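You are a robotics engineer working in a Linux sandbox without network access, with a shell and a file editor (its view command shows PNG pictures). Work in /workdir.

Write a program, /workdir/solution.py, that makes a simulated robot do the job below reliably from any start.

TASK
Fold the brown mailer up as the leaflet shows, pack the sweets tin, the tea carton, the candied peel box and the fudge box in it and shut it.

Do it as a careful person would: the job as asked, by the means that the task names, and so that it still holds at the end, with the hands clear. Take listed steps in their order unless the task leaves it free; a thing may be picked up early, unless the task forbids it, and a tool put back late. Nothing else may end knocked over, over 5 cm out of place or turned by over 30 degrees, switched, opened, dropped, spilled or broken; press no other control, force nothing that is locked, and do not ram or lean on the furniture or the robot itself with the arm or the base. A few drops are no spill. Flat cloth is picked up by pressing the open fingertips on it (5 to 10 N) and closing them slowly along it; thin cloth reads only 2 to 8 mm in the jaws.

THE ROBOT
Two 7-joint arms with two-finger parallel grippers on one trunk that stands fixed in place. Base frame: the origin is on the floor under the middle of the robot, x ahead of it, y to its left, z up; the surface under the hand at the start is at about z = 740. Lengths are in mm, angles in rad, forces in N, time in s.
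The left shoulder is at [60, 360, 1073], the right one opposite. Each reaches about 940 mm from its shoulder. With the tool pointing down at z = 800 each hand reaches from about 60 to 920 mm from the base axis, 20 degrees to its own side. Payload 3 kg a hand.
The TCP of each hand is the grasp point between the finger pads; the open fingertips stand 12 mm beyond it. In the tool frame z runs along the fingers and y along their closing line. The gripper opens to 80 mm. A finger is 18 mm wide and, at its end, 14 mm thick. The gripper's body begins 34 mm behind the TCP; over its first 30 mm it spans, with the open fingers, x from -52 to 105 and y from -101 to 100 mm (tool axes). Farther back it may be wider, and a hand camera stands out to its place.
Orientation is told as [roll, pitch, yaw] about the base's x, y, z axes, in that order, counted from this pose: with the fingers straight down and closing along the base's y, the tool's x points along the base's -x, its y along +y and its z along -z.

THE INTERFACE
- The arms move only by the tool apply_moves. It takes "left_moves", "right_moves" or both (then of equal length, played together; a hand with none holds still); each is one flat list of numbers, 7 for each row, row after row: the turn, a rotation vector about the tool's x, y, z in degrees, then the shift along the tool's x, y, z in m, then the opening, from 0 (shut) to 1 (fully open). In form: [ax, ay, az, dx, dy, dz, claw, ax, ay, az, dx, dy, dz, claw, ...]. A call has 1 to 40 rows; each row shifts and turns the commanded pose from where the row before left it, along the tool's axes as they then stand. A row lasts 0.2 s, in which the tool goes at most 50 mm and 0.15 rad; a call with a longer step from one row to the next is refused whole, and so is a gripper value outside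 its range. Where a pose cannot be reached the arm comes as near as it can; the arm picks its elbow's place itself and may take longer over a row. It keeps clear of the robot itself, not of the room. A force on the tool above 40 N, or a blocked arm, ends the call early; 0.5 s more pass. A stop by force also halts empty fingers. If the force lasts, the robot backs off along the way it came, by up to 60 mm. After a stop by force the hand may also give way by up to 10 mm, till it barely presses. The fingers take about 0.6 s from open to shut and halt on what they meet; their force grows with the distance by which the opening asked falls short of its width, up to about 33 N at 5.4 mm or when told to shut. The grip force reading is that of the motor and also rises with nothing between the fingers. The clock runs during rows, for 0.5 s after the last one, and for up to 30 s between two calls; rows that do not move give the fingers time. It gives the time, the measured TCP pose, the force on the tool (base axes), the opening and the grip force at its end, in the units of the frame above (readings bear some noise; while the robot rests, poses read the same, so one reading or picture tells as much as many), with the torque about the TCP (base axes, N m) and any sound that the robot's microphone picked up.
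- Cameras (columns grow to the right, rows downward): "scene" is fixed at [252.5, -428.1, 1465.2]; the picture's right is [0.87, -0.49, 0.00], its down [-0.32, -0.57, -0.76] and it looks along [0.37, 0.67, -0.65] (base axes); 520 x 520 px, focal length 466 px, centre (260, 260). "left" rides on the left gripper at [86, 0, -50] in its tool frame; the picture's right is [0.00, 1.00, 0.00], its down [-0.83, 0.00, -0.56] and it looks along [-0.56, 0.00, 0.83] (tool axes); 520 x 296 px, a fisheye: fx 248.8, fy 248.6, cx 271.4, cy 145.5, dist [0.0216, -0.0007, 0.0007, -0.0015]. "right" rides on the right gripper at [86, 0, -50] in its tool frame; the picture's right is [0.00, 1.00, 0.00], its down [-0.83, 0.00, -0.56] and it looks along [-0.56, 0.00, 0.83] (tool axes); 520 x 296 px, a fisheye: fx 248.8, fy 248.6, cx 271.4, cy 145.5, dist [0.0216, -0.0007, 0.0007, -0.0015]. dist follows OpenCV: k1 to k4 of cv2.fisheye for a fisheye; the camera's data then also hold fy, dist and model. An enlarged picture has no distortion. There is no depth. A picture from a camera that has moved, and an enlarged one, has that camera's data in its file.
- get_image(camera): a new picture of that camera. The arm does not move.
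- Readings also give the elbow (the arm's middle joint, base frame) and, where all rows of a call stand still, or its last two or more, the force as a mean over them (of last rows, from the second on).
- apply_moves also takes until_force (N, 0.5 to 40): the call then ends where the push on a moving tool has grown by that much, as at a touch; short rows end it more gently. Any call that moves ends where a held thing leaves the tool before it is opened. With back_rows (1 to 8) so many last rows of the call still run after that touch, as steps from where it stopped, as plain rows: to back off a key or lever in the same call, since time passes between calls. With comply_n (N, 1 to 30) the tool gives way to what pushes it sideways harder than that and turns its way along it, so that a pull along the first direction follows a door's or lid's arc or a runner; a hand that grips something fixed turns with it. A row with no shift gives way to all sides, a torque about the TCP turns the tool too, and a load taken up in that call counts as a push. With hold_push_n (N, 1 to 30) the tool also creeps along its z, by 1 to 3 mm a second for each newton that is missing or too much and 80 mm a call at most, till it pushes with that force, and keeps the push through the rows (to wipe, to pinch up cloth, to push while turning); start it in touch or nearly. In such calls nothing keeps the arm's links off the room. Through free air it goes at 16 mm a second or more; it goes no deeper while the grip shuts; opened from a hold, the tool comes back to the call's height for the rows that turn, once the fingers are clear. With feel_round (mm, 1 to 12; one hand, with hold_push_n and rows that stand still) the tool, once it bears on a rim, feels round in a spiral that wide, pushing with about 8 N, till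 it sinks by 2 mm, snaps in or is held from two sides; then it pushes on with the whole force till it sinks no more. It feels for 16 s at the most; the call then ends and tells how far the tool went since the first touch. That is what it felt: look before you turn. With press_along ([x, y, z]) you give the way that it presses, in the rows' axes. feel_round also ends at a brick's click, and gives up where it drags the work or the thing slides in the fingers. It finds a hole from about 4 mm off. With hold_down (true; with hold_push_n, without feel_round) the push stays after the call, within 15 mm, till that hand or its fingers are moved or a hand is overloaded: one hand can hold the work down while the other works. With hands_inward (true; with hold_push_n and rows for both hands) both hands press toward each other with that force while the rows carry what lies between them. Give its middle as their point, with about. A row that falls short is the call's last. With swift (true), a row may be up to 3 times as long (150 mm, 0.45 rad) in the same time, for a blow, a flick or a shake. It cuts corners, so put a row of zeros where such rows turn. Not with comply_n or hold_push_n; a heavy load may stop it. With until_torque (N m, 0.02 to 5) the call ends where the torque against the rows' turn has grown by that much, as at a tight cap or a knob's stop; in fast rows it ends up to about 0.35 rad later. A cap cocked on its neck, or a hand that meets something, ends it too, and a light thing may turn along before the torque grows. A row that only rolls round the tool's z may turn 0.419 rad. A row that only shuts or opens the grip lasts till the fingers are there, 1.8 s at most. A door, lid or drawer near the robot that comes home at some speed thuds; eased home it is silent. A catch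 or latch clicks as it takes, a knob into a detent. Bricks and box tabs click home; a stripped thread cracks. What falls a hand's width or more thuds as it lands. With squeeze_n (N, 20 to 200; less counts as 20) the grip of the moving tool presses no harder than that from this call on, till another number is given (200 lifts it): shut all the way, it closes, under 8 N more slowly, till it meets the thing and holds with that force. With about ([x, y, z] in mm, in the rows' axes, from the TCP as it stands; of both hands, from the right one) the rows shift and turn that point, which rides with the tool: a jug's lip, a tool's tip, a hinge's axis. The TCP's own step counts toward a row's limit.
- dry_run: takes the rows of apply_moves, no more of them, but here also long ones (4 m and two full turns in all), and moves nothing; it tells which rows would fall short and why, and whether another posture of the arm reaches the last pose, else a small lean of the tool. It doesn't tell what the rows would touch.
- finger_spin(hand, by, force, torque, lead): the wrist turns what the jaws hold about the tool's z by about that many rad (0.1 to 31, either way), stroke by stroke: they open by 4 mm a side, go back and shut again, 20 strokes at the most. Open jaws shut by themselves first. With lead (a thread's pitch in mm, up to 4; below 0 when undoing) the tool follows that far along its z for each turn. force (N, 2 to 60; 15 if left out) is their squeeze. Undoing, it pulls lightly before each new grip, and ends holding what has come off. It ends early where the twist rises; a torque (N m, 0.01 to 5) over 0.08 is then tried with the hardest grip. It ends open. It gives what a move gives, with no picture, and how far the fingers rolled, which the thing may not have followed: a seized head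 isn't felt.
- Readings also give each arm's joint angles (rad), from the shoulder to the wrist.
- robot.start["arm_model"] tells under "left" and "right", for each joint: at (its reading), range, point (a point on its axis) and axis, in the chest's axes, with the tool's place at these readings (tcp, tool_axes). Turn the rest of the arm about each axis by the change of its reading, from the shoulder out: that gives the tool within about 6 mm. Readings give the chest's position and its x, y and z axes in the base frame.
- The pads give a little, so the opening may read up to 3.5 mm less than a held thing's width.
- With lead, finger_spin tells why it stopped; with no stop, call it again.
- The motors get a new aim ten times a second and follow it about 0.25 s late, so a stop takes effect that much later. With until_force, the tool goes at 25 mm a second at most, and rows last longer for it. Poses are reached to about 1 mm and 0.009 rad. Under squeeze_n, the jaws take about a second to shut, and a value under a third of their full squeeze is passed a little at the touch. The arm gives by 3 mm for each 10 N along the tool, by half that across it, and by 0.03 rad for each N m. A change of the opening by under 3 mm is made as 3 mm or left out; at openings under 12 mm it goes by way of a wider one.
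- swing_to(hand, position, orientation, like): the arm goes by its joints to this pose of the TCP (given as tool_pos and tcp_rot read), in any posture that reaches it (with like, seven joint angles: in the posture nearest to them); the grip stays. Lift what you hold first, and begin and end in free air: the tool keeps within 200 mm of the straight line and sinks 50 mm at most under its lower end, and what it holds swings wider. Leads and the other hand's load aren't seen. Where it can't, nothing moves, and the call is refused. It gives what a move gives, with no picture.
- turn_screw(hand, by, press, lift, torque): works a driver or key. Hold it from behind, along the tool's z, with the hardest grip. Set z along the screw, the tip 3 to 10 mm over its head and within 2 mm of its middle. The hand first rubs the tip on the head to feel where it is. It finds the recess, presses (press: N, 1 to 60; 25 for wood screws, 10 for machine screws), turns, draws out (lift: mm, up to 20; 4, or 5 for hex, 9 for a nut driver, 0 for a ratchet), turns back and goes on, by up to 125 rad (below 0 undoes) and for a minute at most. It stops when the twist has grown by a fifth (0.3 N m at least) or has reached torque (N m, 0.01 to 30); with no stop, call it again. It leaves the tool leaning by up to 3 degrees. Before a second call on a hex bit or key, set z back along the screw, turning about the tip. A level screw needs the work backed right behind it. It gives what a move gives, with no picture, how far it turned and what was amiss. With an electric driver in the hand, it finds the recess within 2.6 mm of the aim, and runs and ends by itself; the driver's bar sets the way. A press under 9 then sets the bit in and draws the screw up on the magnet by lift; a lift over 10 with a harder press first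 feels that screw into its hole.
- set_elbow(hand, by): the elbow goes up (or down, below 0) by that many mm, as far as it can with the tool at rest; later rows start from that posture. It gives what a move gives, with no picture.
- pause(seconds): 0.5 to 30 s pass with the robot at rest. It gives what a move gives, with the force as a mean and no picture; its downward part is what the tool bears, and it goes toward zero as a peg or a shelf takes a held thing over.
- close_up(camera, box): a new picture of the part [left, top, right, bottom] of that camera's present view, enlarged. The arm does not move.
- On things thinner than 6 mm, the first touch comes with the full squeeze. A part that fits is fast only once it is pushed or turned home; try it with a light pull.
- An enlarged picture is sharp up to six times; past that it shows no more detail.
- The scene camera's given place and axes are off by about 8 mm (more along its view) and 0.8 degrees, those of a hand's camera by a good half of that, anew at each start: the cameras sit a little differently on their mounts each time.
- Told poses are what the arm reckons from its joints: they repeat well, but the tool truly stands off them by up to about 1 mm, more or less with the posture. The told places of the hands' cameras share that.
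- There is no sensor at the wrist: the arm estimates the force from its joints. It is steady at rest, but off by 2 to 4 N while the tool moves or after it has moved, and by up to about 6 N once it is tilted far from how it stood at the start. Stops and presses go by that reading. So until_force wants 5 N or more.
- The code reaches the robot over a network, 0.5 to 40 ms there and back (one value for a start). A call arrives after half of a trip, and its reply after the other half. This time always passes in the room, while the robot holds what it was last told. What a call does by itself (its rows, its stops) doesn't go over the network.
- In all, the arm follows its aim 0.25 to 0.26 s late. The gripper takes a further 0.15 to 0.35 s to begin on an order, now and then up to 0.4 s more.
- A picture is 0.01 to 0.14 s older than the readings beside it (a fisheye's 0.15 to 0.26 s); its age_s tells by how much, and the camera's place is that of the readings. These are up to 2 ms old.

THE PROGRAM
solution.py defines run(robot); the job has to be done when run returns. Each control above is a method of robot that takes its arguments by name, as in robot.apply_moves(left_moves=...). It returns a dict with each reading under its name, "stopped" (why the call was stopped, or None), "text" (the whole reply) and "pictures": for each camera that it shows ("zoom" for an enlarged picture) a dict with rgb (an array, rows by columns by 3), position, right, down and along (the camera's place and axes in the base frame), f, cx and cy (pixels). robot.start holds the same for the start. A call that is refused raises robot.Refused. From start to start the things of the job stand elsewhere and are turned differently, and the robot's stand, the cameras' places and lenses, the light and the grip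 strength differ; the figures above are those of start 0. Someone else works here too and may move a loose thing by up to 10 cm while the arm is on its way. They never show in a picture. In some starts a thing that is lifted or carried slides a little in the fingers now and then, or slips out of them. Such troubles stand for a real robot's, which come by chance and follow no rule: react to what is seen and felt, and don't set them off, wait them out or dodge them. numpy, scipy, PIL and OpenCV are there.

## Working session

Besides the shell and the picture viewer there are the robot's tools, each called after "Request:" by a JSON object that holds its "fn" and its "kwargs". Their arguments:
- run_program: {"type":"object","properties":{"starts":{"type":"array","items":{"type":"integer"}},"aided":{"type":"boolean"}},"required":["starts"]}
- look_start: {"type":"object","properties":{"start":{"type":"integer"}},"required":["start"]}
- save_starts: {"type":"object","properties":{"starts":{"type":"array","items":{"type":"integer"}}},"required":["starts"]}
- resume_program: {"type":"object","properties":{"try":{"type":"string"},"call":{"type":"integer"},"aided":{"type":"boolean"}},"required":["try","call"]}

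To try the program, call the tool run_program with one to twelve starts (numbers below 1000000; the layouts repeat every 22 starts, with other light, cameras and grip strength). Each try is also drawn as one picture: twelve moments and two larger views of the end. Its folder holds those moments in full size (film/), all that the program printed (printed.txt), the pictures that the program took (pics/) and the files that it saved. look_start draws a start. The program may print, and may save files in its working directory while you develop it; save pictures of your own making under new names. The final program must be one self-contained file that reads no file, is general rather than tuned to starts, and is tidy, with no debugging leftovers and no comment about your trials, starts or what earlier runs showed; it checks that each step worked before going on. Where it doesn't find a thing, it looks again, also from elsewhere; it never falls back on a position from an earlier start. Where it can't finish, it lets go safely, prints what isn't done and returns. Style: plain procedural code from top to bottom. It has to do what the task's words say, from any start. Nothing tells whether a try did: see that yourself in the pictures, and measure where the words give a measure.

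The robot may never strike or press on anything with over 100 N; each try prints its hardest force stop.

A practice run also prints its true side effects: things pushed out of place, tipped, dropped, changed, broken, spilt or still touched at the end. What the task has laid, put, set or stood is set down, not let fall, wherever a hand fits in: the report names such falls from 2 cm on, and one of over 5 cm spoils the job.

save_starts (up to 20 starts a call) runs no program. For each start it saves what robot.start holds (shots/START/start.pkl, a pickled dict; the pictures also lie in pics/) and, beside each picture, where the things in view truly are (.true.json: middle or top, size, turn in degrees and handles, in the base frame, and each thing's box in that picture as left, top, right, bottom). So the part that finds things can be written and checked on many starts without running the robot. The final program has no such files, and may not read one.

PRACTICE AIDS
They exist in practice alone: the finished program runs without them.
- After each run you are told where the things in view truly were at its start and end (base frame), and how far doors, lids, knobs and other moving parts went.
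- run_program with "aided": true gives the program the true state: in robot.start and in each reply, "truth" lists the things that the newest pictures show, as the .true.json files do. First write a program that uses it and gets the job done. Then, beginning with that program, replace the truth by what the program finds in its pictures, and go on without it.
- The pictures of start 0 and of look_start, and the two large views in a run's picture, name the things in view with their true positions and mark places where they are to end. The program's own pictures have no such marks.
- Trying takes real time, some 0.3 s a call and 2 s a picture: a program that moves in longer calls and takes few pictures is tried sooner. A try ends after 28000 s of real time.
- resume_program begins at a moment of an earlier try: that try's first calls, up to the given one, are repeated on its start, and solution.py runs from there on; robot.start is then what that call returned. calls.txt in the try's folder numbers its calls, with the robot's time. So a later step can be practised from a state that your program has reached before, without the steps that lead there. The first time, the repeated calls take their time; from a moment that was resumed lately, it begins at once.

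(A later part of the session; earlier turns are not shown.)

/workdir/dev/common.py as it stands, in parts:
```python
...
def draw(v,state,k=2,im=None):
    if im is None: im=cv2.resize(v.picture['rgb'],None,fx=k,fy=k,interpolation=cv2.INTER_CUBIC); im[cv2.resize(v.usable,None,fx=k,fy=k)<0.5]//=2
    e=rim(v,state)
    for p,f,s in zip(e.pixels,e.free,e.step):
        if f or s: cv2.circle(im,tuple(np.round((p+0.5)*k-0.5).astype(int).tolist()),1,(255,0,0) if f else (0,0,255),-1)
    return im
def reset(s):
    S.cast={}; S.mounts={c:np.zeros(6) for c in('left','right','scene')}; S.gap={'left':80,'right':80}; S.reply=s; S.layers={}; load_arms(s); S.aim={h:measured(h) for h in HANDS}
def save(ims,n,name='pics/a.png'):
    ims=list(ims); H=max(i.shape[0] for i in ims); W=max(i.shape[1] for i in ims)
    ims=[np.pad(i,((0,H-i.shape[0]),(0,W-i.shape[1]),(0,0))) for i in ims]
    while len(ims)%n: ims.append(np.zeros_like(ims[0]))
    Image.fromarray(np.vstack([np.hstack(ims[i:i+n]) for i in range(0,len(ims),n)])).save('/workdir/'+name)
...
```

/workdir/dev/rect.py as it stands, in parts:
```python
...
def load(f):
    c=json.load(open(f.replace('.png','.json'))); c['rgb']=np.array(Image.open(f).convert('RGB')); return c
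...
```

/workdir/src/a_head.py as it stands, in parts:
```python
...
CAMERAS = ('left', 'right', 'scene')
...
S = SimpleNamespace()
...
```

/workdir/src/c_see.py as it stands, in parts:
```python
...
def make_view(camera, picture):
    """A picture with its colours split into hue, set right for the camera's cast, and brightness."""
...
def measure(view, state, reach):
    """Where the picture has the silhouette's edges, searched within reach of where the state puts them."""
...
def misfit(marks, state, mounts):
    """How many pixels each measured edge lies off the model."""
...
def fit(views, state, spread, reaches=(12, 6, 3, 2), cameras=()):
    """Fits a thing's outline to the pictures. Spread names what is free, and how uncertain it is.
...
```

Request:
{"fn": "run_program", "kwargs": {"starts": [1,3,7,11,12,13,16,2], "aided": true}}

```text
start 1: the program ran to its end; ended at 12 s after 11 calls; force stops 0; side effects: none; picture: runs/072_start1/film.png
truly, at the start (base frame, mm): brown mailer middle [434.0, 127.0, 741.0], turned -100.0 degrees; sweets tin middle [633.0, 286.0, 750.0], turned -161.0 degrees; brown mailer inside top [438.0, 126.0, 743.0], turned -100.0 degrees; tea carton middle [424.0, 451.0, 750.0], turned 10.0 degrees; candied peel box middle [514.0, 452.0, 749.0], turned -110.0 degrees; fudge box middle [674.0, 453.0, 750.0], turned 148.0 degrees; brown mailer right back ear middle [502.0, -4.0, 741.0], turned to 0.0 degrees (shut 90.0, open 0.0); brown mailer back wall middle [524.0, 111.0, 741.0], turned to -0.0 degrees (shut 90.0, open 0.0); brown mailer right outer wall middle [412.0, 4.0, 741.0], turned to -0.0 degrees (shut 90.0, open 0.0); brown mailer right wall top middle [406.0, -31.0, 741.0], turned to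 0.0 degrees (shut 90.0, open 0.0); brown mailer right lid wing middle [593.0, -9.0, 741.0], turned to 0.0 degrees (shut 90.0, open 0.0); brown mailer lid middle [611.0, 95.0, 741.0], turned to -0.0 degrees (shut 90.0, open 0.0); brown mailer right inner wall middle [400.0, -65.0, 741.0], turned to 0.0 degrees (shut 90.0, open 0.0); brown mailer right front ear middle [326.0, 28.0, 741.0], turned to -0.0 degrees (shut 90.0, open 0.0); brown mailer front wall middle [346.0, 143.0, 741.0], turned to 0.0 degrees (shut 90.0, open 0.0); brown mailer left back ear middle [543.0, 225.0, 741.0], turned to 0.0 degrees (shut 90.0, open 0.0)
truly, at the end (base frame, mm): brown mailer middle [434.0, 127.0, 741.0], turned -100.0 degrees; sweets tin middle [633.0, 286.0, 750.0], turned -161.0 degrees; brown mailer inside top [438.0, 126.0, 743.0], turned -100.0 degrees; tea carton middle [424.0, 451.0, 750.0], turned 10.0 degrees; candied peel box middle [514.0, 452.0, 749.0], turned -110.0 degrees; fudge box middle [674.0, 453.0, 750.0], turned 148.0 degrees; brown mailer left inner wall middle [469.0, 318.0, 741.0], turned to 0.0 degrees (shut 90.0, open 0.0); brown mailer left wall top middle [463.0, 284.0, 741.0], turned to 0.0 degrees (shut 90.0, open 0.0); brown mailer left outer wall middle [457.0, 250.0, 741.0], turned to -0.0 degrees (shut 90.0, open 0.0); brown mailer right back ear middle [502.0, -4.0, 741.0], turned to 0.0 degrees (shut 90.0, open 0.0); brown mailer right inner wall middle [400.0, -65.0, 741.0], turned to 0.0 degrees (shut 90.0, open 0.0); brown mailer right wall top middle [406.0, -31.0, 741.0], turned to 0.0 degrees (shut 90.0, open 0.0); brown mailer left front ear middle [367.0, 257.0, 741.0], turned to -0.0 degrees (shut 90.0, open 0.0); brown mailer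 right outer wall middle [412.0, 4.0, 741.0], turned to -0.0 degrees (shut 90.0, open 0.0); holder side middle [467.0, -235.0, 766.0], turned -90.0 degrees; brown mailer left back ear middle [543.0, 225.0, 741.0], turned to 0.0 degrees (shut 90.0, open 0.0)
truly, parts that move: brown mailer right back ear turns from 90 (shut) to 0 (open) degrees: 0 at the start, 0 to 0 on the way, 0 at the end; brown mailer back wall turns from 90 (shut) to 0 (open) degrees: -0 at the start, -0 to -0 on the way, -0 at the end; brown mailer right outer wall turns from 90 (shut) to 0 (open) degrees: -0 at the start, -0 to -0 on the way, -0 at the end; brown mailer right wall top turns from 90 (shut) to 0 (open) degrees: 0 at the start, 0 to 0 on the way, 0 at the end; brown mailer right lid wing turns from 90 (shut) to 0 (open) degrees: 0 at the start, 0 to 0 on the way, 0 at the end; brown mailer lid turns from 90 (shut) to 0 (open) degrees: -0 at the start, -0 to -0 on the way, -0 at the end; brown mailer right inner wall turns from 90 (shut) to 0 (open) degrees: 0 at the start, 0 to 0 on the way, 0 at the end; brown mailer right front ear turns from 90 (shut) to 0 (open) degrees: -0 at the start, -0 to -0 on the way, -0 at the end
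{'name': 'mailer', 'x': np.float64(435.52954477336067), 'y': np.float64(129.52720604345873), 'yaw': np.float64(-100.35165165527383)} 7445 0.8163377192982456 {'left': array([-1.9, -1.9,  0.6, -0.1,  0.2, -0.1]), 'right': array([ 1.6,  4.9, -3.2, -0.4,  0. , -0.2]), 'scene': array([ 0. ,  1.8, -4.7,  0.2,  0.1, -0.2])}
real 24 cpu 2 clock 12.2 began 00:42:57

start 3: the program ran to its end; ended at 14 s after 13 calls; force stops 0; side effects: none; picture: runs/072_start3/film.png
truly, at the start (base frame, mm): brown mailer middle [483.0, 257.0, 741.0], turned -78.0 degrees; sweets tin middle [398.0, 614.0, 750.0], turned 36.0 degrees; brown mailer inside top [487.0, 257.0, 743.0], turned -78.0 degrees; tea carton middle [526.0, 605.0, 750.0], turned -81.0 degrees; candied peel box middle [636.0, 611.0, 749.0], turned 126.0 degrees; fudge box middle [610.0, 477.0, 750.0], turned 104.0 degrees; brown mailer right wall top middle [517.0, 100.0, 741.0], turned to 0.0 degrees (shut 90.0, open 0.0); brown mailer right inner wall middle [524.0, 67.0, 741.0], turned to 0.0 degrees (shut 90.0, open 0.0); brown mailer right outer wall middle [509.0, 135.0, 741.0], turned to -0.0 degrees (shut 90.0, open 0.0); brown mailer right front ear middle [420.0, 124.0, 741.0], turned to -0.0 degrees (shut 90.0, open 0.0); holder side middle [467.0, -85.0, 766.0], turned -90.0 degrees; holder side middle [421.0, -85.0, 766.0], turned -90.0 degrees; brown mailer right back ear middle [595.0, 162.0, 741.0], turned to 0.0 degrees (shut 90.0, open 0.0); brown mailer left inner wall middle [441.0, 446.0, 741.0], turned to 0.0 degrees (shut 90.0, open 0.0); holder side middle [375.0, -85.0, 766.0], turned -90.0 degrees; brown mailer left wall top middle [448.0, 413.0, 741.0], turned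 to 0.0 degrees (shut 90.0, open 0.0)
truly, at the end (base frame, mm): brown mailer middle [483.0, 257.0, 741.0], turned -78.0 degrees; sweets tin middle [398.0, 614.0, 750.0], turned 36.0 degrees; brown mailer inside top [487.0, 257.0, 743.0], turned -78.0 degrees; tea carton middle [526.0, 605.0, 750.0], turned -81.0 degrees; candied peel box middle [636.0, 611.0, 749.0], turned 126.0 degrees; fudge box middle [610.0, 477.0, 750.0], turned 104.0 degrees; brown mailer left inner wall middle [441.0, 446.0, 741.0], turned to 0.0 degrees (shut 90.0, open 0.0); brown mailer left wall top middle [448.0, 413.0, 741.0], turned to 0.0 degrees (shut 90.0, open 0.0); brown mailer right inner wall middle [524.0, 67.0, 741.0], turned to 0.0 degrees (shut 90.0, open 0.0); brown mailer right wall top middle [517.0, 100.0, 741.0], turned to 0.0 degrees (shut 90.0, open 0.0); brown mailer left outer wall middle [456.0, 379.0, 741.0], turned to -0.0 degrees (shut 90.0, open 0.0); brown mailer right outer wall middle [509.0, 135.0, 741.0], turned to -0.0 degrees (shut 90.0, open 0.0); brown mailer right back ear middle [595.0, 162.0, 741.0], turned to 0.0 degrees (shut 90.0, open 0.0); brown mailer left back ear middle [545.0, 389.0, 741.0], turned to 0.0 degrees (shut 90.0, open 0.0); brown mailer left front ear middle [371.0, 351.0, 741.0], turned to -0.0 degrees (shut 90.0, open 0.0); brown mailer right front ear middle [420.0, 124.0, 741.0], turned to -0.0 degrees (shut 90.0, open 0.0)
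truly, parts that move: brown mailer right wall top turns from 90 (shut) to 0 (open) degrees: 0 at the start, 0 to 0 on the way, 0 at the end; brown mailer right inner wall turns from 90 (shut) to 0 (open) degrees: 0 at the start, 0 to 0 on the way, 0 at the end; brown mailer right outer wall turns from 90 (shut) to 0 (open) degrees: -0 at the start, -0 to -0 on the way, -0 at the end; brown mailer right front ear turns from 90 (shut) to 0 (open) degrees: -0 at the start, -0 to -0 on the way, -0 at the end; brown mailer right back ear turns from 90 (shut) to 0 (open) degrees: 0 at the start, 0 to 0 on the way, 0 at the end; brown mailer left inner wall turns from 90 (shut) to 0 (open) degrees: 0 at the start, 0 to 0 on the way, 0 at the end; brown mailer left wall top turns from 90 (shut) to 0 (open) degrees: 0 at the start, 0 to 0 on the way, 0 at the end; brown mailer left outer wall turns from 90 (shut) to 0 (open) degrees: -0 at the start, -0 to -0 on the way, -0 at the end
{'name': 'mailer', 'x': np.float64(481.54336283269885), 'y': np.float64(257.2712332500752), 'yaw': np.float64(-77.62031205637543)} 8315 0.858544140423335 {'left': array([ 2.4, -0.6,  0.7, -0.1,  0.4, -0. ]), 'right': array([-0. , -3.6, -4.3,  0.2, -0. , -0. ]), 'scene': array([-1.9,  2.3, -3.4, -0. , -0. ,  0.4])}
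real 34 cpu 2 clock 13.8 began 00:42:23

start 7: the program ran to its end; ended at 12 s after 11 calls; force stops 0; side effects: none; picture: runs/072_start7/film.png
truly, at the start (base frame, mm): brown mailer middle [670.0, 107.0, 741.0], turned 20.0 degrees; sweets tin middle [487.0, 434.0, 750.0], turned 136.0 degrees; brown mailer inside top [668.0, 111.0, 743.0], turned 20.0 degrees; tea carton middle [794.0, 498.0, 750.0], turned 18.0 degrees; candied peel box middle [626.0, 461.0, 749.0], turned -33.0 degrees; fudge box middle [758.0, 399.0, 750.0], turned -88.0 degrees; brown mailer left inner wall middle [487.0, 40.0, 741.0], turned to 0.0 degrees (shut 90.0, open 0.0); brown mailer tuck flap middle [578.0, 355.0, 741.0], turned to -0.0 degrees (shut 90.0, open 0.0); brown mailer left wall top middle [520.0, 52.0, 741.0], turned to 0.0 degrees (shut 90.0, open 0.0); brown mailer left lid wing middle [508.0, 239.0, 741.0], turned to 0.0 degrees (shut 90.0, open 0.0); brown mailer left outer wall middle [552.0, 64.0, 741.0], turned to -0.0 degrees (shut 90.0, open 0.0); brown mailer left front ear middle [592.0, -17.0, 741.0], turned to -0.0 degrees (shut 90.0, open 0.0); brown mailer left back ear middle [530.0, 150.0, 741.0], turned to 0.0 degrees (shut 90.0, open 0.0); brown mailer lid middle [607.0, 275.0, 741.0], turned to -0.0 degrees (shut 90.0, open 0.0); brown mailer front wall middle [701.0, 23.0, 741.0], turned to 0.0 degrees (shut 90.0, open 0.0); holder side middle [475.0, -235.0, 766.0], turned -90.0 degrees
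truly, at the end (base frame, mm): brown mailer middle [670.0, 107.0, 741.0], turned 20.0 degrees; sweets tin middle [487.0, 434.0, 750.0], turned 136.0 degrees; brown mailer inside top [668.0, 111.0, 743.0], turned 20.0 degrees; tea carton middle [794.0, 498.0, 750.0], turned 18.0 degrees; candied peel box middle [626.0, 461.0, 749.0], turned -33.0 degrees; fudge box middle [758.0, 399.0, 750.0], turned -88.0 degrees; brown mailer tuck flap middle [578.0, 355.0, 741.0], turned to -0.0 degrees (shut 90.0, open 0.0); brown mailer left front ear middle [592.0, -17.0, 741.0], turned to -0.0 degrees (shut 90.0, open 0.0); brown mailer lid middle [607.0, 275.0, 741.0], turned to -0.0 degrees (shut 90.0, open 0.0); brown mailer front wall middle [701.0, 23.0, 741.0], turned to 0.0 degrees (shut 90.0, open 0.0); brown mailer right lid wing middle [706.0, 313.0, 741.0], turned to 0.0 degrees (shut 90.0, open 0.0); brown mailer left outer wall middle [552.0, 64.0, 741.0], turned to -0.0 degrees (shut 90.0, open 0.0); brown mailer left lid wing middle [508.0, 239.0, 741.0], turned to 0.0 degrees (shut 90.0, open 0.0); brown mailer left wall top middle [520.0, 52.0, 741.0], turned to 0.0 degrees (shut 90.0, open 0.0); brown mailer back wall middle [638.0, 192.0, 741.0], turned to -0.0 degrees (shut 90.0, open 0.0); brown mailer left inner wall middle [487.0, 40.0, 741.0], turned to 0.0 degrees (shut 90.0, open 0.0)
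truly, parts that move: brown mailer left inner wall turns from 90 (shut) to 0 (open) degrees: 0 at the start, 0 to 0 on the way, 0 at the end; brown mailer tuck flap turns from 90 (shut) to 0 (open) degrees: -0 at the start, -0 to -0 on the way, -0 at the end; brown mailer left wall top turns from 90 (shut) to 0 (open) degrees: 0 at the start, 0 to 0 on the way, 0 at the end; brown mailer left lid wing turns from 90 (shut) to 0 (open) degrees: 0 at the start, 0 to 0 on the way, 0 at the end; brown mailer left outer wall turns from 90 (shut) to 0 (open) degrees: -0 at the start, -0 to -0 on the way, -0 at the end; brown mailer left front ear turns from 90 (shut) to 0 (open) degrees: -0 at the start, -0 to -0 on the way, -0 at the end; brown mailer left back ear turns from 90 (shut) to 0 (open) degrees: 0 at the start, 0 to 0 on the way, 0 at the end; brown mailer lid turns from 90 (shut) to 0 (open) degrees: -0 at the start, -0 to -0 on the way, -0 at the end
{'name': 'mailer', 'x': np.float64(670.9714064850967), 'y': np.float64(104.12676808267862), 'yaw': np.float64(20.137466496223972)} 7650 0.8230231307154384 {'left': array([ 3.1,  1.4, -8.5, -0.2, -0.1,  0.3]), 'right': array([ 1.6,  0.1,  2.2,  0.2,  0.3, -0.3]), 'scene': array([ 0.7,  3.3,  3.7, -0. , -0.7,  0.5])}
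real 24 cpu 2 clock 12.1 began 00:42:58

start 11: the program ran to its end; ended at 14 s after 13 calls; force stops 0; side effects: none; picture: runs/072_start11/film.png
truly, at the start (base frame, mm): brown mailer middle [373.0, 152.0, 741.0], turned -101.0 degrees; sweets tin middle [634.0, 483.0, 750.0], turned -75.0 degrees; brown mailer inside top [377.0, 152.0, 743.0], turned -101.0 degrees; tea carton middle [682.0, 384.0, 750.0], turned -118.0 degrees; candied peel box middle [470.0, 471.0, 749.0], turned 93.0 degrees; fudge box middle [543.0, 373.0, 750.0], turned 20.0 degrees; brown mailer right back ear middle [439.0, 21.0, 741.0], turned to 0.0 degrees (shut 90.0, open 0.0); brown mailer right lid wing middle [530.0, 15.0, 741.0], turned to 0.0 degrees (shut 90.0, open 0.0); brown mailer back wall middle [462.0, 135.0, 741.0], turned to -0.0 degrees (shut 90.0, open 0.0); brown mailer lid middle [550.0, 118.0, 741.0], turned to -0.0 degrees (shut 90.0, open 0.0); brown mailer right outer wall middle [350.0, 30.0, 741.0], turned to -0.0 degrees (shut 90.0, open 0.0); brown mailer right wall top middle [343.0, -5.0, 741.0], turned to 0.0 degrees (shut 90.0, open 0.0); brown mailer tuck flap middle [633.0, 102.0, 741.0], turned to -0.0 degrees (shut 90.0, open 0.0); brown mailer right inner wall middle [337.0, -38.0, 741.0], turned to 0.0 degrees (shut 90.0, open 0.0); brown mailer left lid wing middle [570.0, 222.0, 741.0], turned to 0.0 degrees (shut 90.0, open 0.0); brown mailer left back ear middle [483.0, 250.0, 741.0], turned to 0.0 degrees (shut 90.0, open 0.0)
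truly, at the end (base frame, mm): brown mailer middle [373.0, 152.0, 741.0], turned -101.0 degrees; sweets tin middle [634.0, 483.0, 750.0], turned -75.0 degrees; brown mailer inside top [377.0, 152.0, 743.0], turned -101.0 degrees; tea carton middle [682.0, 384.0, 750.0], turned -118.0 degrees; candied peel box middle [470.0, 471.0, 749.0], turned 93.0 degrees; fudge box middle [543.0, 373.0, 750.0], turned 20.0 degrees; brown mailer left wall top middle [404.0, 309.0, 741.0], turned to 0.0 degrees (shut 90.0, open 0.0); brown mailer left inner wall middle [410.0, 343.0, 741.0], turned to 0.0 degrees (shut 90.0, open 0.0); brown mailer left outer wall middle [397.0, 275.0, 741.0], turned to -0.0 degrees (shut 90.0, open 0.0); brown mailer right back ear middle [439.0, 21.0, 741.0], turned to 0.0 degrees (shut 90.0, open 0.0); brown mailer left back ear middle [483.0, 250.0, 741.0], turned to 0.0 degrees (shut 90.0, open 0.0); brown mailer right inner wall middle [337.0, -38.0, 741.0], turned to 0.0 degrees (shut 90.0, open 0.0); brown mailer right wall top middle [343.0, -5.0, 741.0], turned to 0.0 degrees (shut 90.0, open 0.0); brown mailer right outer wall middle [350.0, 30.0, 741.0], turned to -0.0 degrees (shut 90.0, open 0.0); brown mailer left front ear middle [308.0, 283.0, 741.0], turned to -0.0 degrees (shut 90.0, open 0.0); brown mailer right lid wing middle [530.0, 15.0, 741.0], turned to 0.0 degrees (shut 90.0, open 0.0)
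truly, parts that move: brown mailer right back ear turns from 90 (shut) to 0 (open) degrees: 0 at the start, 0 to 0 on the way, 0 at the end; brown mailer right lid wing turns from 90 (shut) to 0 (open) degrees: 0 at the start, 0 to 0 on the way, 0 at the end; brown mailer back wall turns from 90 (shut) to 0 (open) degrees: -0 at the start, -0 to -0 on the way, -0 at the end; brown mailer lid turns from 90 (shut) to 0 (open) degrees: -0 at the start, -0 to -0 on the way, -0 at the end; brown mailer right outer wall turns from 90 (shut) to 0 (open) degrees: -0 at the start, -0 to -0 on the way, -0 at the end; brown mailer right wall top turns from 90 (shut) to 0 (open) degrees: 0 at the start, 0 to 0 on the way, 0 at the end; brown mailer tuck flap turns from 90 (shut) to 0 (open) degrees: -0 at the start, -0 to -0 on the way, -0 at the end; brown mailer right inner wall turns from 90 (shut) to 0 (open) degrees: 0 at the start, 0 to 0 on the way, 0 at the end
{'name': 'mailer', 'x': np.float64(372.85801621677854), 'y': np.float64(152.09763322645085), 'yaw': np.float64(-101.16312637632507)} 6775 0.7855072463768116 {'left': array([ 1. ,  0.8,  6.3, -0.1,  0.1, -0.2]), 'right': array([ 4.1, -2.3, -0.9,  0.1,  0.2, -0.1]), 'scene': array([-3.2,  0.6,  2.3, -0.1,  0. ,  0.2])}
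real 35 cpu 2 clock 14.3 began 00:42:21

start 12: the program ran to its end; ended at 14 s after 13 calls; force stops 0; side effects: none; picture: runs/072_start12/film.png
truly, at the start (base frame, mm): brown mailer middle [552.0, -346.0, 741.0], turned -137.0 degrees; sweets tin middle [700.0, -66.0, 750.0], turned 157.0 degrees; brown mailer inside top [555.0, -349.0, 743.0], turned -137.0 degrees; tea carton middle [766.0, 4.0, 750.0], turned -50.0 degrees; candied peel box middle [863.0, -293.0, 749.0], turned 97.0 degrees; fudge box middle [846.0, -113.0, 750.0], turned -148.0 degrees; brown mailer right back ear middle [527.0, -490.0, 741.0], turned to 0.0 degrees (shut 90.0, open 0.0); brown mailer right outer wall middle [460.0, -431.0, 741.0], turned to -0.0 degrees (shut 90.0, open 0.0); brown mailer right wall top middle [435.0, -454.0, 741.0], turned to 0.0 degrees (shut 90.0, open 0.0); brown mailer right inner wall middle [410.0, -477.0, 741.0], turned to 0.0 degrees (shut 90.0, open 0.0); brown mailer right lid wing middle [597.0, -550.0, 741.0], turned to 0.0 degrees (shut 90.0, open 0.0); brown mailer back wall middle [614.0, -413.0, 741.0], turned to -0.0 degrees (shut 90.0, open 0.0); brown mailer right front ear middle [406.0, -359.0, 741.0], turned to -0.0 degrees (shut 90.0, open 0.0); brown mailer left front ear middle [577.0, -202.0, 741.0], turned to -0.0 degrees (shut 90.0, open 0.0); holder side middle [305.0, -567.0, 766.0], turned -135.0 degrees; brown mailer lid middle [674.0, -478.0, 741.0], turned to -0.0 degrees (shut 90.0, open 0.0)
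truly, at the end (base frame, mm): brown mailer middle [552.0, -346.0, 741.0], turned -137.0 degrees; sweets tin middle [700.0, -66.0, 750.0], turned 157.0 degrees; brown mailer inside top [555.0, -349.0, 743.0], turned -137.0 degrees; tea carton middle [766.0, 4.0, 750.0], turned -50.0 degrees; candied peel box middle [863.0, -293.0, 749.0], turned 97.0 degrees; fudge box middle [846.0, -113.0, 750.0], turned -148.0 degrees; brown mailer left front ear middle [577.0, -202.0, 741.0], turned to -0.0 degrees (shut 90.0, open 0.0); brown mailer right back ear middle [527.0, -490.0, 741.0], turned to 0.0 degrees (shut 90.0, open 0.0); brown mailer right inner wall middle [410.0, -477.0, 741.0], turned to 0.0 degrees (shut 90.0, open 0.0); brown mailer right wall top middle [435.0, -454.0, 741.0], turned to 0.0 degrees (shut 90.0, open 0.0); brown mailer left wall top middle [670.0, -238.0, 741.0], turned to 0.0 degrees (shut 90.0, open 0.0); brown mailer left inner wall middle [695.0, -214.0, 741.0], turned to 0.0 degrees (shut 90.0, open 0.0); brown mailer left outer wall middle [644.0, -261.0, 741.0], turned to -0.0 degrees (shut 90.0, open 0.0); brown mailer right outer wall middle [460.0, -431.0, 741.0], turned to -0.0 degrees (shut 90.0, open 0.0); holder side middle [305.0, -567.0, 766.0], turned -135.0 degrees; brown mailer right lid wing middle [597.0, -550.0, 741.0], turned to 0.0 degrees (shut 90.0, open 0.0)
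truly, parts that move: brown mailer right back ear turns from 90 (shut) to 0 (open) degrees: 0 at the start, 0 to 0 on the way, 0 at the end; brown mailer right outer wall turns from 90 (shut) to 0 (open) degrees: -0 at the start, -0 to -0 on the way, -0 at the end; brown mailer right wall top turns from 90 (shut) to 0 (open) degrees: 0 at the start, 0 to 0 on the way, 0 at the end; brown mailer right inner wall turns from 90 (shut) to 0 (open) degrees: 0 at the start, 0 to 0 on the way, 0 at the end; brown mailer right lid wing turns from 90 (shut) to 0 (open) degrees: 0 at the start, 0 to 0 on the way, 0 at the end; brown mailer back wall turns from 90 (shut) to 0 (open) degrees: -0 at the start, -0 to -0 on the way, -0 at the end; brown mailer right front ear turns from 90 (shut) to 0 (open) degrees: -0 at the start, -0 to -0 on the way, -0 at the end; brown mailer left front ear turns from 90 (shut) to 0 (open) degrees: -0 at the start, -0 to -0 on the way, -0 at the end
{'name': 'mailer', 'x': np.float64(552.9445906897186), 'y': np.float64(-343.548762174356), 'yaw': np.float64(-137.10586532876457)} 7835 0.855349344978166 {'left': array([ 0.1, -1. , -8.1, -0. , -0.2, -0.3]), 'right': array([ 1.2, -1. , -3.8, -0.1, -0.3, -0.2]), 'scene': array([-2.1,  3.4, -2.9, -0.2, -0.8, -0.5])}
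real 28 cpu 2 clock 14.2 began 00:42:59

start 13: the program ran to its end; ended at 13 s after 11 calls; force stops 0; side effects: none; picture: runs/072_start13/film.png
truly, at the start (base frame, mm): brown mailer middle [443.0, 171.0, 741.0], turned -153.0 degrees; sweets tin middle [317.0, 517.0, 750.0], turned -66.0 degrees; brown mailer inside top [445.0, 168.0, 743.0], turned -153.0 degrees; tea carton middle [555.0, 521.0, 750.0], turned 147.0 degrees; candied peel box middle [560.0, 403.0, 749.0], turned 128.0 degrees; fudge box middle [401.0, 422.0, 750.0], turned -80.0 degrees; brown mailer back wall middle [484.0, 90.0, 742.0], turned to 0.3 degrees (shut 90.0, open 0.0); brown mailer lid middle [524.0, 11.0, 743.0], turned to 1.0 degrees (shut 90.0, open 0.0); brown mailer left back ear middle [587.0, 144.0, 742.0], turned to 0.0 degrees (shut 90.0, open 0.0); brown mailer left lid wing middle [618.0, 58.0, 743.0], turned to -0.0 degrees (shut 90.0, open 0.0); brown mailer left outer wall middle [554.0, 228.0, 742.0], turned to 0.3 degrees (shut 90.0, open 0.0); brown mailer tuck flap middle [563.0, -65.0, 745.0], turned to 0.2 degrees (shut 90.0, open 0.0); brown mailer right lid wing middle [430.0, -37.0, 743.0], turned to -0.0 degrees (shut 90.0, open 0.0); brown mailer right back ear middle [380.0, 39.0, 742.0], turned to -0.0 degrees (shut 90.0, open 0.0); brown mailer left wall top middle [585.0, 244.0, 742.0], turned to 0.0 degrees (shut 90.0, open 0.0); brown mailer right outer wall middle [331.0, 115.0, 742.0], turned to 0.4 degrees (shut 90.0, open 0.0)
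truly, at the end (base frame, mm): brown mailer middle [443.0, 171.0, 741.0], turned -153.0 degrees; sweets tin middle [317.0, 517.0, 750.0], turned -66.0 degrees; brown mailer inside top [445.0, 168.0, 743.0], turned -153.0 degrees; tea carton middle [555.0, 521.0, 750.0], turned 147.0 degrees; candied peel box middle [560.0, 403.0, 749.0], turned 128.0 degrees; fudge box middle [401.0, 422.0, 750.0], turned -80.0 degrees; brown mailer right lid wing middle [430.0, -37.0, 743.0], turned to -0.0 degrees (shut 90.0, open 0.0); brown mailer front wall middle [402.0, 252.0, 742.0], turned to 0.0 degrees (shut 90.0, open 0.0); brown mailer left front ear middle [506.0, 303.0, 742.0], turned to 0.7 degrees (shut 90.0, open 0.0); brown mailer tuck flap middle [563.0, -65.0, 745.0], turned to 0.2 degrees (shut 90.0, open 0.0); brown mailer lid middle [524.0, 11.0, 743.0], turned to 1.0 degrees (shut 90.0, open 0.0); holder side middle [367.0, -185.0, 766.0], turned -90.0 degrees; napkin middle [569.0, -157.0, 758.0], its own corners [[585.0, -177.0, 740.0], [617.0, -251.0, 766.0], [466.0, -261.0, 741.0], [488.0, -81.0, 741.0]], 32% lying open; brown mailer right back ear middle [380.0, 39.0, 742.0], turned to -0.0 degrees (shut 90.0, open 0.0); holder side middle [321.0, -185.0, 766.0], turned -90.0 degrees; brown mailer left outer wall middle [554.0, 228.0, 742.0], turned to 0.3 degrees (shut 90.0, open 0.0)
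truly, parts that move: brown mailer back wall turns from 90 (shut) to 0 (open) degrees: 0.3 at the start, 0.3 to 0.3 on the way, 0.3 at the end; brown mailer lid turns from 90 (shut) to 0 (open) degrees: 1 at the start, 1 to 1 on the way, 1 at the end; brown mailer left back ear turns from 90 (shut) to 0 (open) degrees: 0 at the start, 0 to 0 on the way, 0 at the end; brown mailer left lid wing turns from 90 (shut) to 0 (open) degrees: -0 at the start, -0 to -0 on the way, -0 at the end; brown mailer left outer wall turns from 90 (shut) to 0 (open) degrees: 0.3 at the start, 0.3 to 0.3 on the way, 0.3 at the end; brown mailer tuck flap turns from 90 (shut) to 0 (open) degrees: 0.2 at the start, 0.2 to 0.2 on the way, 0.2 at the end; brown mailer right lid wing turns from 90 (shut) to 0 (open) degrees: -0 at the start, -0 to -0 on the way, -0 at the end; brown mailer right back ear turns from 90 (shut) to 0 (open) degrees: -0 at the start, -0 to -0 on the way, -0 at the end
{'name': 'mailer', 'x': np.float64(441.9916425891467), 'y': np.float64(170.82475190800685), 'yaw': np.float64(-153.09545137150747)} 6225 0.7184073860357761 {'left': array([ 0.4, -7.4, -2.4,  0.4, -0.1, -0. ]), 'right': array([ 2.5,  0.1, -5.3,  0. ,  0.4,  0. ]), 'scene': array([ 0.2,  3.4,  5.1, -0.2,  0.3,  0.8])}
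real 26 cpu 2 clock 12.8 began 00:43:01

start 16: the program ran to its end; ended at 13 s after 11 calls; force stops 0; side effects: none; picture: runs/072_start16/film.png
truly, at the start (base frame, mm): brown mailer middle [589.0, -349.0, 741.0], turned -165.0 degrees; sweets tin middle [840.0, -138.0, 750.0], turned -135.0 degrees; brown mailer inside top [590.0, -353.0, 743.0], turned -165.0 degrees; tea carton middle [869.0, -42.0, 750.0], turned 133.0 degrees; candied peel box middle [749.0, -11.0, 749.0], turned -108.0 degrees; fudge box middle [843.0, -251.0, 750.0], turned 144.0 degrees; brown mailer right outer wall middle [468.0, -381.0, 741.0], turned to -0.0 degrees (shut 90.0, open 0.0); brown mailer back wall middle [612.0, -437.0, 741.0], turned to -0.0 degrees (shut 90.0, open 0.0); brown mailer right back ear middle [499.0, -465.0, 741.0], turned to 0.0 degrees (shut 90.0, open 0.0); brown mailer right wall top middle [434.0, -390.0, 741.0], turned to 0.0 degrees (shut 90.0, open 0.0); brown mailer front wall middle [566.0, -262.0, 741.0], turned to 0.0 degrees (shut 90.0, open 0.0); brown mailer right front ear middle [454.0, -293.0, 741.0], turned to -0.0 degrees (shut 90.0, open 0.0); brown mailer right inner wall middle [401.0, -399.0, 741.0], turned to 0.0 degrees (shut 90.0, open 0.0); brown mailer lid middle [634.0, -523.0, 741.0], turned to -0.0 degrees (shut 90.0, open 0.0); brown mailer right lid wing middle [533.0, -550.0, 741.0], turned to 0.0 degrees (shut 90.0, open 0.0); brown mailer left outer wall middle [710.0, -318.0, 741.0], turned to -0.0 degrees (shut 90.0, open 0.0)
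truly, at the end (base frame, mm): brown mailer middle [589.0, -349.0, 741.0], turned -165.0 degrees; sweets tin middle [840.0, -138.0, 750.0], turned -135.0 degrees; brown mailer inside top [590.0, -353.0, 743.0], turned -165.0 degrees; tea carton middle [869.0, -42.0, 750.0], turned 133.0 degrees; candied peel box middle [749.0, -11.0, 749.0], turned -108.0 degrees; fudge box middle [843.0, -251.0, 750.0], turned 144.0 degrees; brown mailer right lid wing middle [533.0, -550.0, 741.0], turned to 0.0 degrees (shut 90.0, open 0.0); napkin middle [505.0, -658.0, 757.0], its own corners [[500.0, -680.0, 740.0], [466.0, -754.0, 768.0], [360.0, -655.0, 741.0], [500.0, -545.0, 741.0]], 32% lying open; holder side middle [341.0, -532.0, 766.0], turned -135.0 degrees; brown mailer right back ear middle [499.0, -465.0, 741.0], turned to 0.0 degrees (shut 90.0, open 0.0); brown mailer left front ear middle [679.0, -234.0, 741.0], turned to -0.0 degrees (shut 90.0, open 0.0); brown mailer front wall middle [566.0, -262.0, 741.0], turned to 0.0 degrees (shut 90.0, open 0.0); holder side middle [308.0, -499.0, 766.0], turned -135.0 degrees; brown mailer lid middle [634.0, -523.0, 741.0], turned to -0.0 degrees (shut 90.0, open 0.0); brown mailer right wall top middle [434.0, -390.0, 741.0], turned to 0.0 degrees (shut 90.0, open 0.0); brown mailer right inner wall middle [401.0, -399.0, 741.0], turned to 0.0 degrees (shut 90.0, open 0.0)
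truly, parts that move: brown mailer right outer wall turns from 90 (shut) to 0 (open) degrees: -0 at the start, -0 to -0 on the way, -0 at the end; brown mailer back wall turns from 90 (shut) to 0 (open) degrees: -0 at the start, -0 to -0 on the way, -0 at the end; brown mailer right back ear turns from 90 (shut) to 0 (open) degrees: 0 at the start, 0 to 0 on the way, 0 at the end; brown mailer right wall top turns from 90 (shut) to 0 (open) degrees: 0 at the start, 0 to 0 on the way, 0 at the end; brown mailer front wall turns from 90 (shut) to 0 (open) degrees: 0 at the start, 0 to 0 on the way, 0 at the end; brown mailer right front ear turns from 90 (shut) to 0 (open) degrees: -0 at the start, -0 to -0 on the way, -0 at the end; brown mailer right inner wall turns from 90 (shut) to 0 (open) degrees: 0 at the start, 0 to 0 on the way, 0 at the end; brown mailer lid turns from 90 (shut) to 0 (open) degrees: -0 at the start, -0 to -0 on the way, -0 at the end
{'name': 'mailer', 'x': np.float64(589.931997782287), 'y': np.float64(-348.1548247931566), 'yaw': np.float64(-165.05183705443568)} 6315 0.7622208811104405 {'left': array([ 7.2, -0.2, -0.7,  0. ,  0.8,  0.2]), 'right': array([ 3.7, -0.7, -2.5,  0.1,  0.3, -0.1]), 'scene': array([-4.4, -1.5,  2.7, -0.1, -0.2,  0.7])}
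real 30 cpu 2 clock 12.7 began 00:42:21

start 2: the program ran to its end; ended at 12 s after 11 calls; force stops 0; side effects: none; picture: runs/072_start2/film.png
truly, at the start (base frame, mm): brown mailer middle [563.0, 153.0, 741.0], turned -95.0 degrees; sweets tin middle [544.0, 437.0, 750.0], turned -1.0 degrees; brown mailer inside top [567.0, 153.0, 743.0], turned -95.0 degrees; tea carton middle [644.0, 496.0, 750.0], turned 43.0 degrees; candied peel box middle [753.0, 469.0, 749.0], turned 83.0 degrees; fudge box middle [745.0, 365.0, 750.0], turned 179.0 degrees; brown mailer right wall top middle [549.0, -6.0, 741.0], turned to 0.0 degrees (shut 90.0, open 0.0); brown mailer right outer wall middle [552.0, 29.0, 741.0], turned to -0.0 degrees (shut 90.0, open 0.0); brown mailer right inner wall middle [546.0, -40.0, 741.0], turned to 0.0 degrees (shut 90.0, open 0.0); brown mailer right back ear middle [642.0, 30.0, 741.0], turned to 0.0 degrees (shut 90.0, open 0.0); brown mailer left inner wall middle [581.0, 347.0, 741.0], turned to 0.0 degrees (shut 90.0, open 0.0); brown mailer right front ear middle [464.0, 46.0, 741.0], turned to -0.0 degrees (shut 90.0, open 0.0); holder side middle [567.0, -185.0, 766.0], turned -90.0 degrees; brown mailer left wall top middle [578.0, 313.0, 741.0], turned to 0.0 degrees (shut 90.0, open 0.0); brown mailer left front ear middle [485.0, 277.0, 741.0], turned to -0.0 degrees (shut 90.0, open 0.0); brown mailer right lid wing middle [733.0, 32.0, 741.0], turned to 0.0 degrees (shut 90.0, open 0.0)
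truly, at the end (base frame, mm): brown mailer middle [563.0, 153.0, 741.0], turned -95.0 degrees; sweets tin middle [544.0, 437.0, 750.0], turned -1.0 degrees; brown mailer inside top [567.0, 153.0, 743.0], turned -95.0 degrees; tea carton middle [644.0, 496.0, 750.0], turned 43.0 degrees; candied peel box middle [753.0, 469.0, 749.0], turned 83.0 degrees; fudge box middle [745.0, 365.0, 750.0], turned 179.0 degrees; brown mailer left inner wall middle [581.0, 347.0, 741.0], turned to 0.0 degrees (shut 90.0, open 0.0); brown mailer left wall top middle [578.0, 313.0, 741.0], turned to 0.0 degrees (shut 90.0, open 0.0); brown mailer right inner wall middle [546.0, -40.0, 741.0], turned to 0.0 degrees (shut 90.0, open 0.0); brown mailer left outer wall middle [575.0, 278.0, 741.0], turned to -0.0 degrees (shut 90.0, open 0.0); brown mailer right wall top middle [549.0, -6.0, 741.0], turned to 0.0 degrees (shut 90.0, open 0.0); brown mailer right back ear middle [642.0, 30.0, 741.0], turned to 0.0 degrees (shut 90.0, open 0.0); brown mailer right outer wall middle [552.0, 29.0, 741.0], turned to -0.0 degrees (shut 90.0, open 0.0); brown mailer left front ear middle [485.0, 277.0, 741.0], turned to -0.0 degrees (shut 90.0, open 0.0); holder side middle [567.0, -185.0, 766.0], turned -90.0 degrees; brown mailer left back ear middle [663.0, 261.0, 741.0], turned to 0.0 degrees (shut 90.0, open 0.0)
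truly, parts that move: brown mailer right wall top turns from 90 (shut) to 0 (open) degrees: 0 at the start, 0 to 0 on the way, 0 at the end; brown mailer right outer wall turns from 90 (shut) to 0 (open) degrees: -0 at the start, -0 to -0 on the way, -0 at the end; brown mailer right inner wall turns from 90 (shut) to 0 (open) degrees: 0 at the start, 0 to 0 on the way, 0 at the end; brown mailer right back ear turns from 90 (shut) to 0 (open) degrees: 0 at the start, 0 to 0 on the way, 0 at the end; brown mailer left inner wall turns from 90 (shut) to 0 (open) degrees: 0 at the start, 0 to 0 on the way, 0 at the end; brown mailer right front ear turns from 90 (shut) to 0 (open) degrees: -0 at the start, -0 to -0 on the way, -0 at the end; brown mailer left wall top turns from 90 (shut) to 0 (open) degrees: 0 at the start, 0 to 0 on the way, 0 at the end; brown mailer left front ear turns from 90 (shut) to 0 (open) degrees: -0 at the start, -0 to -0 on the way, -0 at the end
{'name': 'mailer', 'x': np.float64(564.4767184025861), 'y': np.float64(153.67056785747357), 'yaw': np.float64(-95.2785108154048)} 7790 0.8243386243386244 {'left': array([ 1.3,  2.5, -1.5, -0.3,  0.3,  0. ]), 'right': array([-6. ,  0.8,  8.1,  0. , -0.9, -0.3]), 'scene': array([-1.7, -0.4, -4.3, -0.1, -0.4,  0.3])}
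real 26 cpu 2 clock 11.6 began 00:42:22
```

```bash
cd /workdir; cat >> dev/common.py <<'E'
def load_run(run):
    d=pickle.load(open(f'/workdir/runs/{run}/shots.pkl','rb')); return d
def views_of(d,shots=None,start=True):
    reset(d['start']); V=[make_view(c,p) for c,p in d['start']['pictures'].items()]; S.scene=[v for v in V if v.camera=='scene'][0]
    if not start: V=[]
    for s in (d['shots'] if shots is None else shots):
        S.reply=s['reply']; S.gap=s['gap']; V.append(make_view(s['camera'],s['picture']))
    return V
def true_state(T,name='brown mailer'):
    t=T[name]; return dict(name=name.replace('brown ',''),x=t['centre'][0],y=t['centre'][1],yaw=t['yaw'])
E
cat > dev/v3.py <<'E'
exec(open('/workdir/dev/common.py').read())
ims=[]
for i in (1,3,7,11,12,13,16,2):
    d=load_run(f'072_start{i}'); V=views_of(d); T=true_state(d['truth'])
    st,n,q=fit(V,T,dict(x=10,y=10,yaw=3),(12,8,5,3,2,2,2),CAMERAS)
    def res(st):
        out=[]
        for v in V:
            m=measure(v,st,2); e=misfit([m],st,S.mounts)[m.weight>0]; sc=m.scale[m.weight>0]; out.append(f'{np.median(e):.2f}/{np.median(np.abs(e)):.2f}')
        return out
    print(i,np.array([st[k]-T[k] for k in('x','y','yaw')]),res(st))
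    st2,n,q=fit(V,T,dict(x=.01,y=.01,yaw=.2),(5,3,2,2,2),CAMERAS); print('                  ',res(st2),*S.mounts.values())
    if i==7: ims=[draw(v,st2,2)[:592] for v in V[3:7]]; print([v.camera for v in V])
save(ims,2)
E
python3 dev/v3.py
```

```text
1 [ 1.5  2.5 -0.3] ['0.07/0.32', '0.49/0.50', '-0.05/0.36', '-0.20/0.50', '-0.19/0.50', '0.36/0.50', '0.32/0.50', '0.01/0.39']
                   ['0.07/0.32', '0.50/1.05', '0.00/0.29', '-0.15/0.39', '-0.10/0.47', '0.10/0.42', '0.39/1.50', '-0.00/0.40'] [-2.7 -2.1  0.7  0.   0.  -0.1] [ 0.2  3.5 -2.1 -0.4  0.1 -0.3] [ 0.6  2.1 -4.8  0.1  0.2 -0.3]
3 [-1.5  0.3  0.4] ['0.18/0.28', '0.13/0.33', '0.10/0.28', '-0.17/0.29', '-0.10/0.21', '0.05/0.26', '0.20/0.36', '-0.04/0.39']
                   ['0.16/0.27', '0.13/0.28', '-0.01/0.25', '-0.22/0.41', '-0.15/0.26', '0.13/0.50', '0.42/0.50', '-0.05/0.41'] [ 4.1  0.3  1.  -0.1  0.3  0. ] [-0.6 -3.4 -4.3  0.1 -0.1  0.1] [-2.5  2.3 -3.4 -0.   0.1  0.5]
7 [ 1.  -2.8  0.1] ['0.13/0.30', '-0.05/0.27', '0.01/0.34', '0.28/0.43', '0.07/0.28', '0.00/0.50', '-0.15/0.50', '-0.24/0.50']
                   ['0.10/0.28', '-0.09/0.38', '0.18/0.33', '0.25/0.36', '0.01/0.27', '0.39/0.50', '-1.09/1.50', '-0.25/0.50'] [ 3.1 -0.8 -9.9 -0.2  0.1  0.2] [ 4.6  0.8  1.2  0.2  0.3 -0.4] [ 0.1  2.6  4.9  0.1 -0.8  0.6]
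['scene', 'right', 'left', 'left', 'right', 'left', 'right', 'scene']
11 [-0.1  0.1 -0.2] ['-0.12/0.40', '-0.26/0.42', '0.02/0.45', '-0.46/0.50', '-0.40/0.50', '-0.28/0.50', '-0.15/0.50', '-0.17/0.44']
                   ['-0.10/0.39', '-0.29/0.47', '0.03/0.46', '-0.42/0.50', '-0.40/0.50', '-0.32/0.50', '-0.11/0.50', '-0.15/0.43'] [ 0.9  0.7  6.2 -0.1  0.1 -0.3] [ 3.8 -2.3 -1.   0.1  0.2 -0.1] [-2.8  0.5  2.4 -0.1 -0.   0.1]
12 [ 0.9  2.4 -0.1] ['0.19/0.37', '-0.07/0.44', '0.17/0.44', '-0.03/0.29', '-0.12/0.29', '0.41/0.50', '0.41/0.50', '-0.01/0.30']
                   ['0.19/0.36', '-0.08/0.50', '-0.07/0.50', '0.23/0.50', '-0.21/0.47', '0.19/0.50', '0.46/0.50', '-0.02/0.32'] [ 0.8  0.7 -7.9 -0.  -0.3 -0.2] [-0.2 -1.3 -3.8 -0.1 -0.3 -0.1] [-1.7  3.  -2.3 -0.1 -0.7 -0.5]
13 [-1.  -0.2 -0.1] ['-0.07/0.20', '0.43/0.50', '0.27/0.44', '0.07/0.20', '0.21/0.41', '0.21/0.32', '0.31/0.50', '-0.06/0.50']
                   ['-0.06/0.19', '0.50/0.50', '0.21/0.37', '-0.06/0.35', '0.22/0.47', '0.27/0.43', '0.11/0.50', '-0.07/0.49'] [ 0.5 -7.3 -2.5  0.3 -0.  -0.1] [ 2.1  1.  -5.3  0.1  0.4  0. ] [ 0.1  3.2  5.3 -0.2  0.3  0.7]
16 [ 0.9  0.9 -0. ] ['-0.04/0.29', '-0.03/0.37', '-0.33/0.50', '-0.30/0.48', '0.02/0.25', '0.15/0.50', '0.05/0.50', '-0.26/0.37']
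                   ['-0.03/0.27', '-0.02/0.44', '-0.50/0.50', '-0.20/0.36', '-0.02/0.41', '0.06/0.50', '0.13/0.50', '-0.25/0.34'] [ 7.3  0.4 -0.5  0.   0.7  0.2] [ 3.4 -1.2 -2.4  0.1  0.3 -0.1] [-4.2 -1.2  2.  -0.1 -0.2  0.7]
2 [ 1.5  0.6 -0.3] ['0.09/0.20', '-0.18/0.42', '0.02/0.24', '0.04/0.28', '-0.37/0.50', '0.21/0.46', '-0.22/0.50', '-0.01/0.29']
                   ['0.11/0.20', '-0.07/0.47', '0.06/0.27', '0.10/0.43', '-0.20/0.50', '0.16/0.50', '-0.36/0.50', '-0.01/0.28'] [ 0.2  1.7 -1.9 -0.2  0.3  0. ] [-5.4  0.4  8.   0.1 -0.8 -0.4] [-1.  -0.3 -4.9 -0.1 -0.5  0.2]
```

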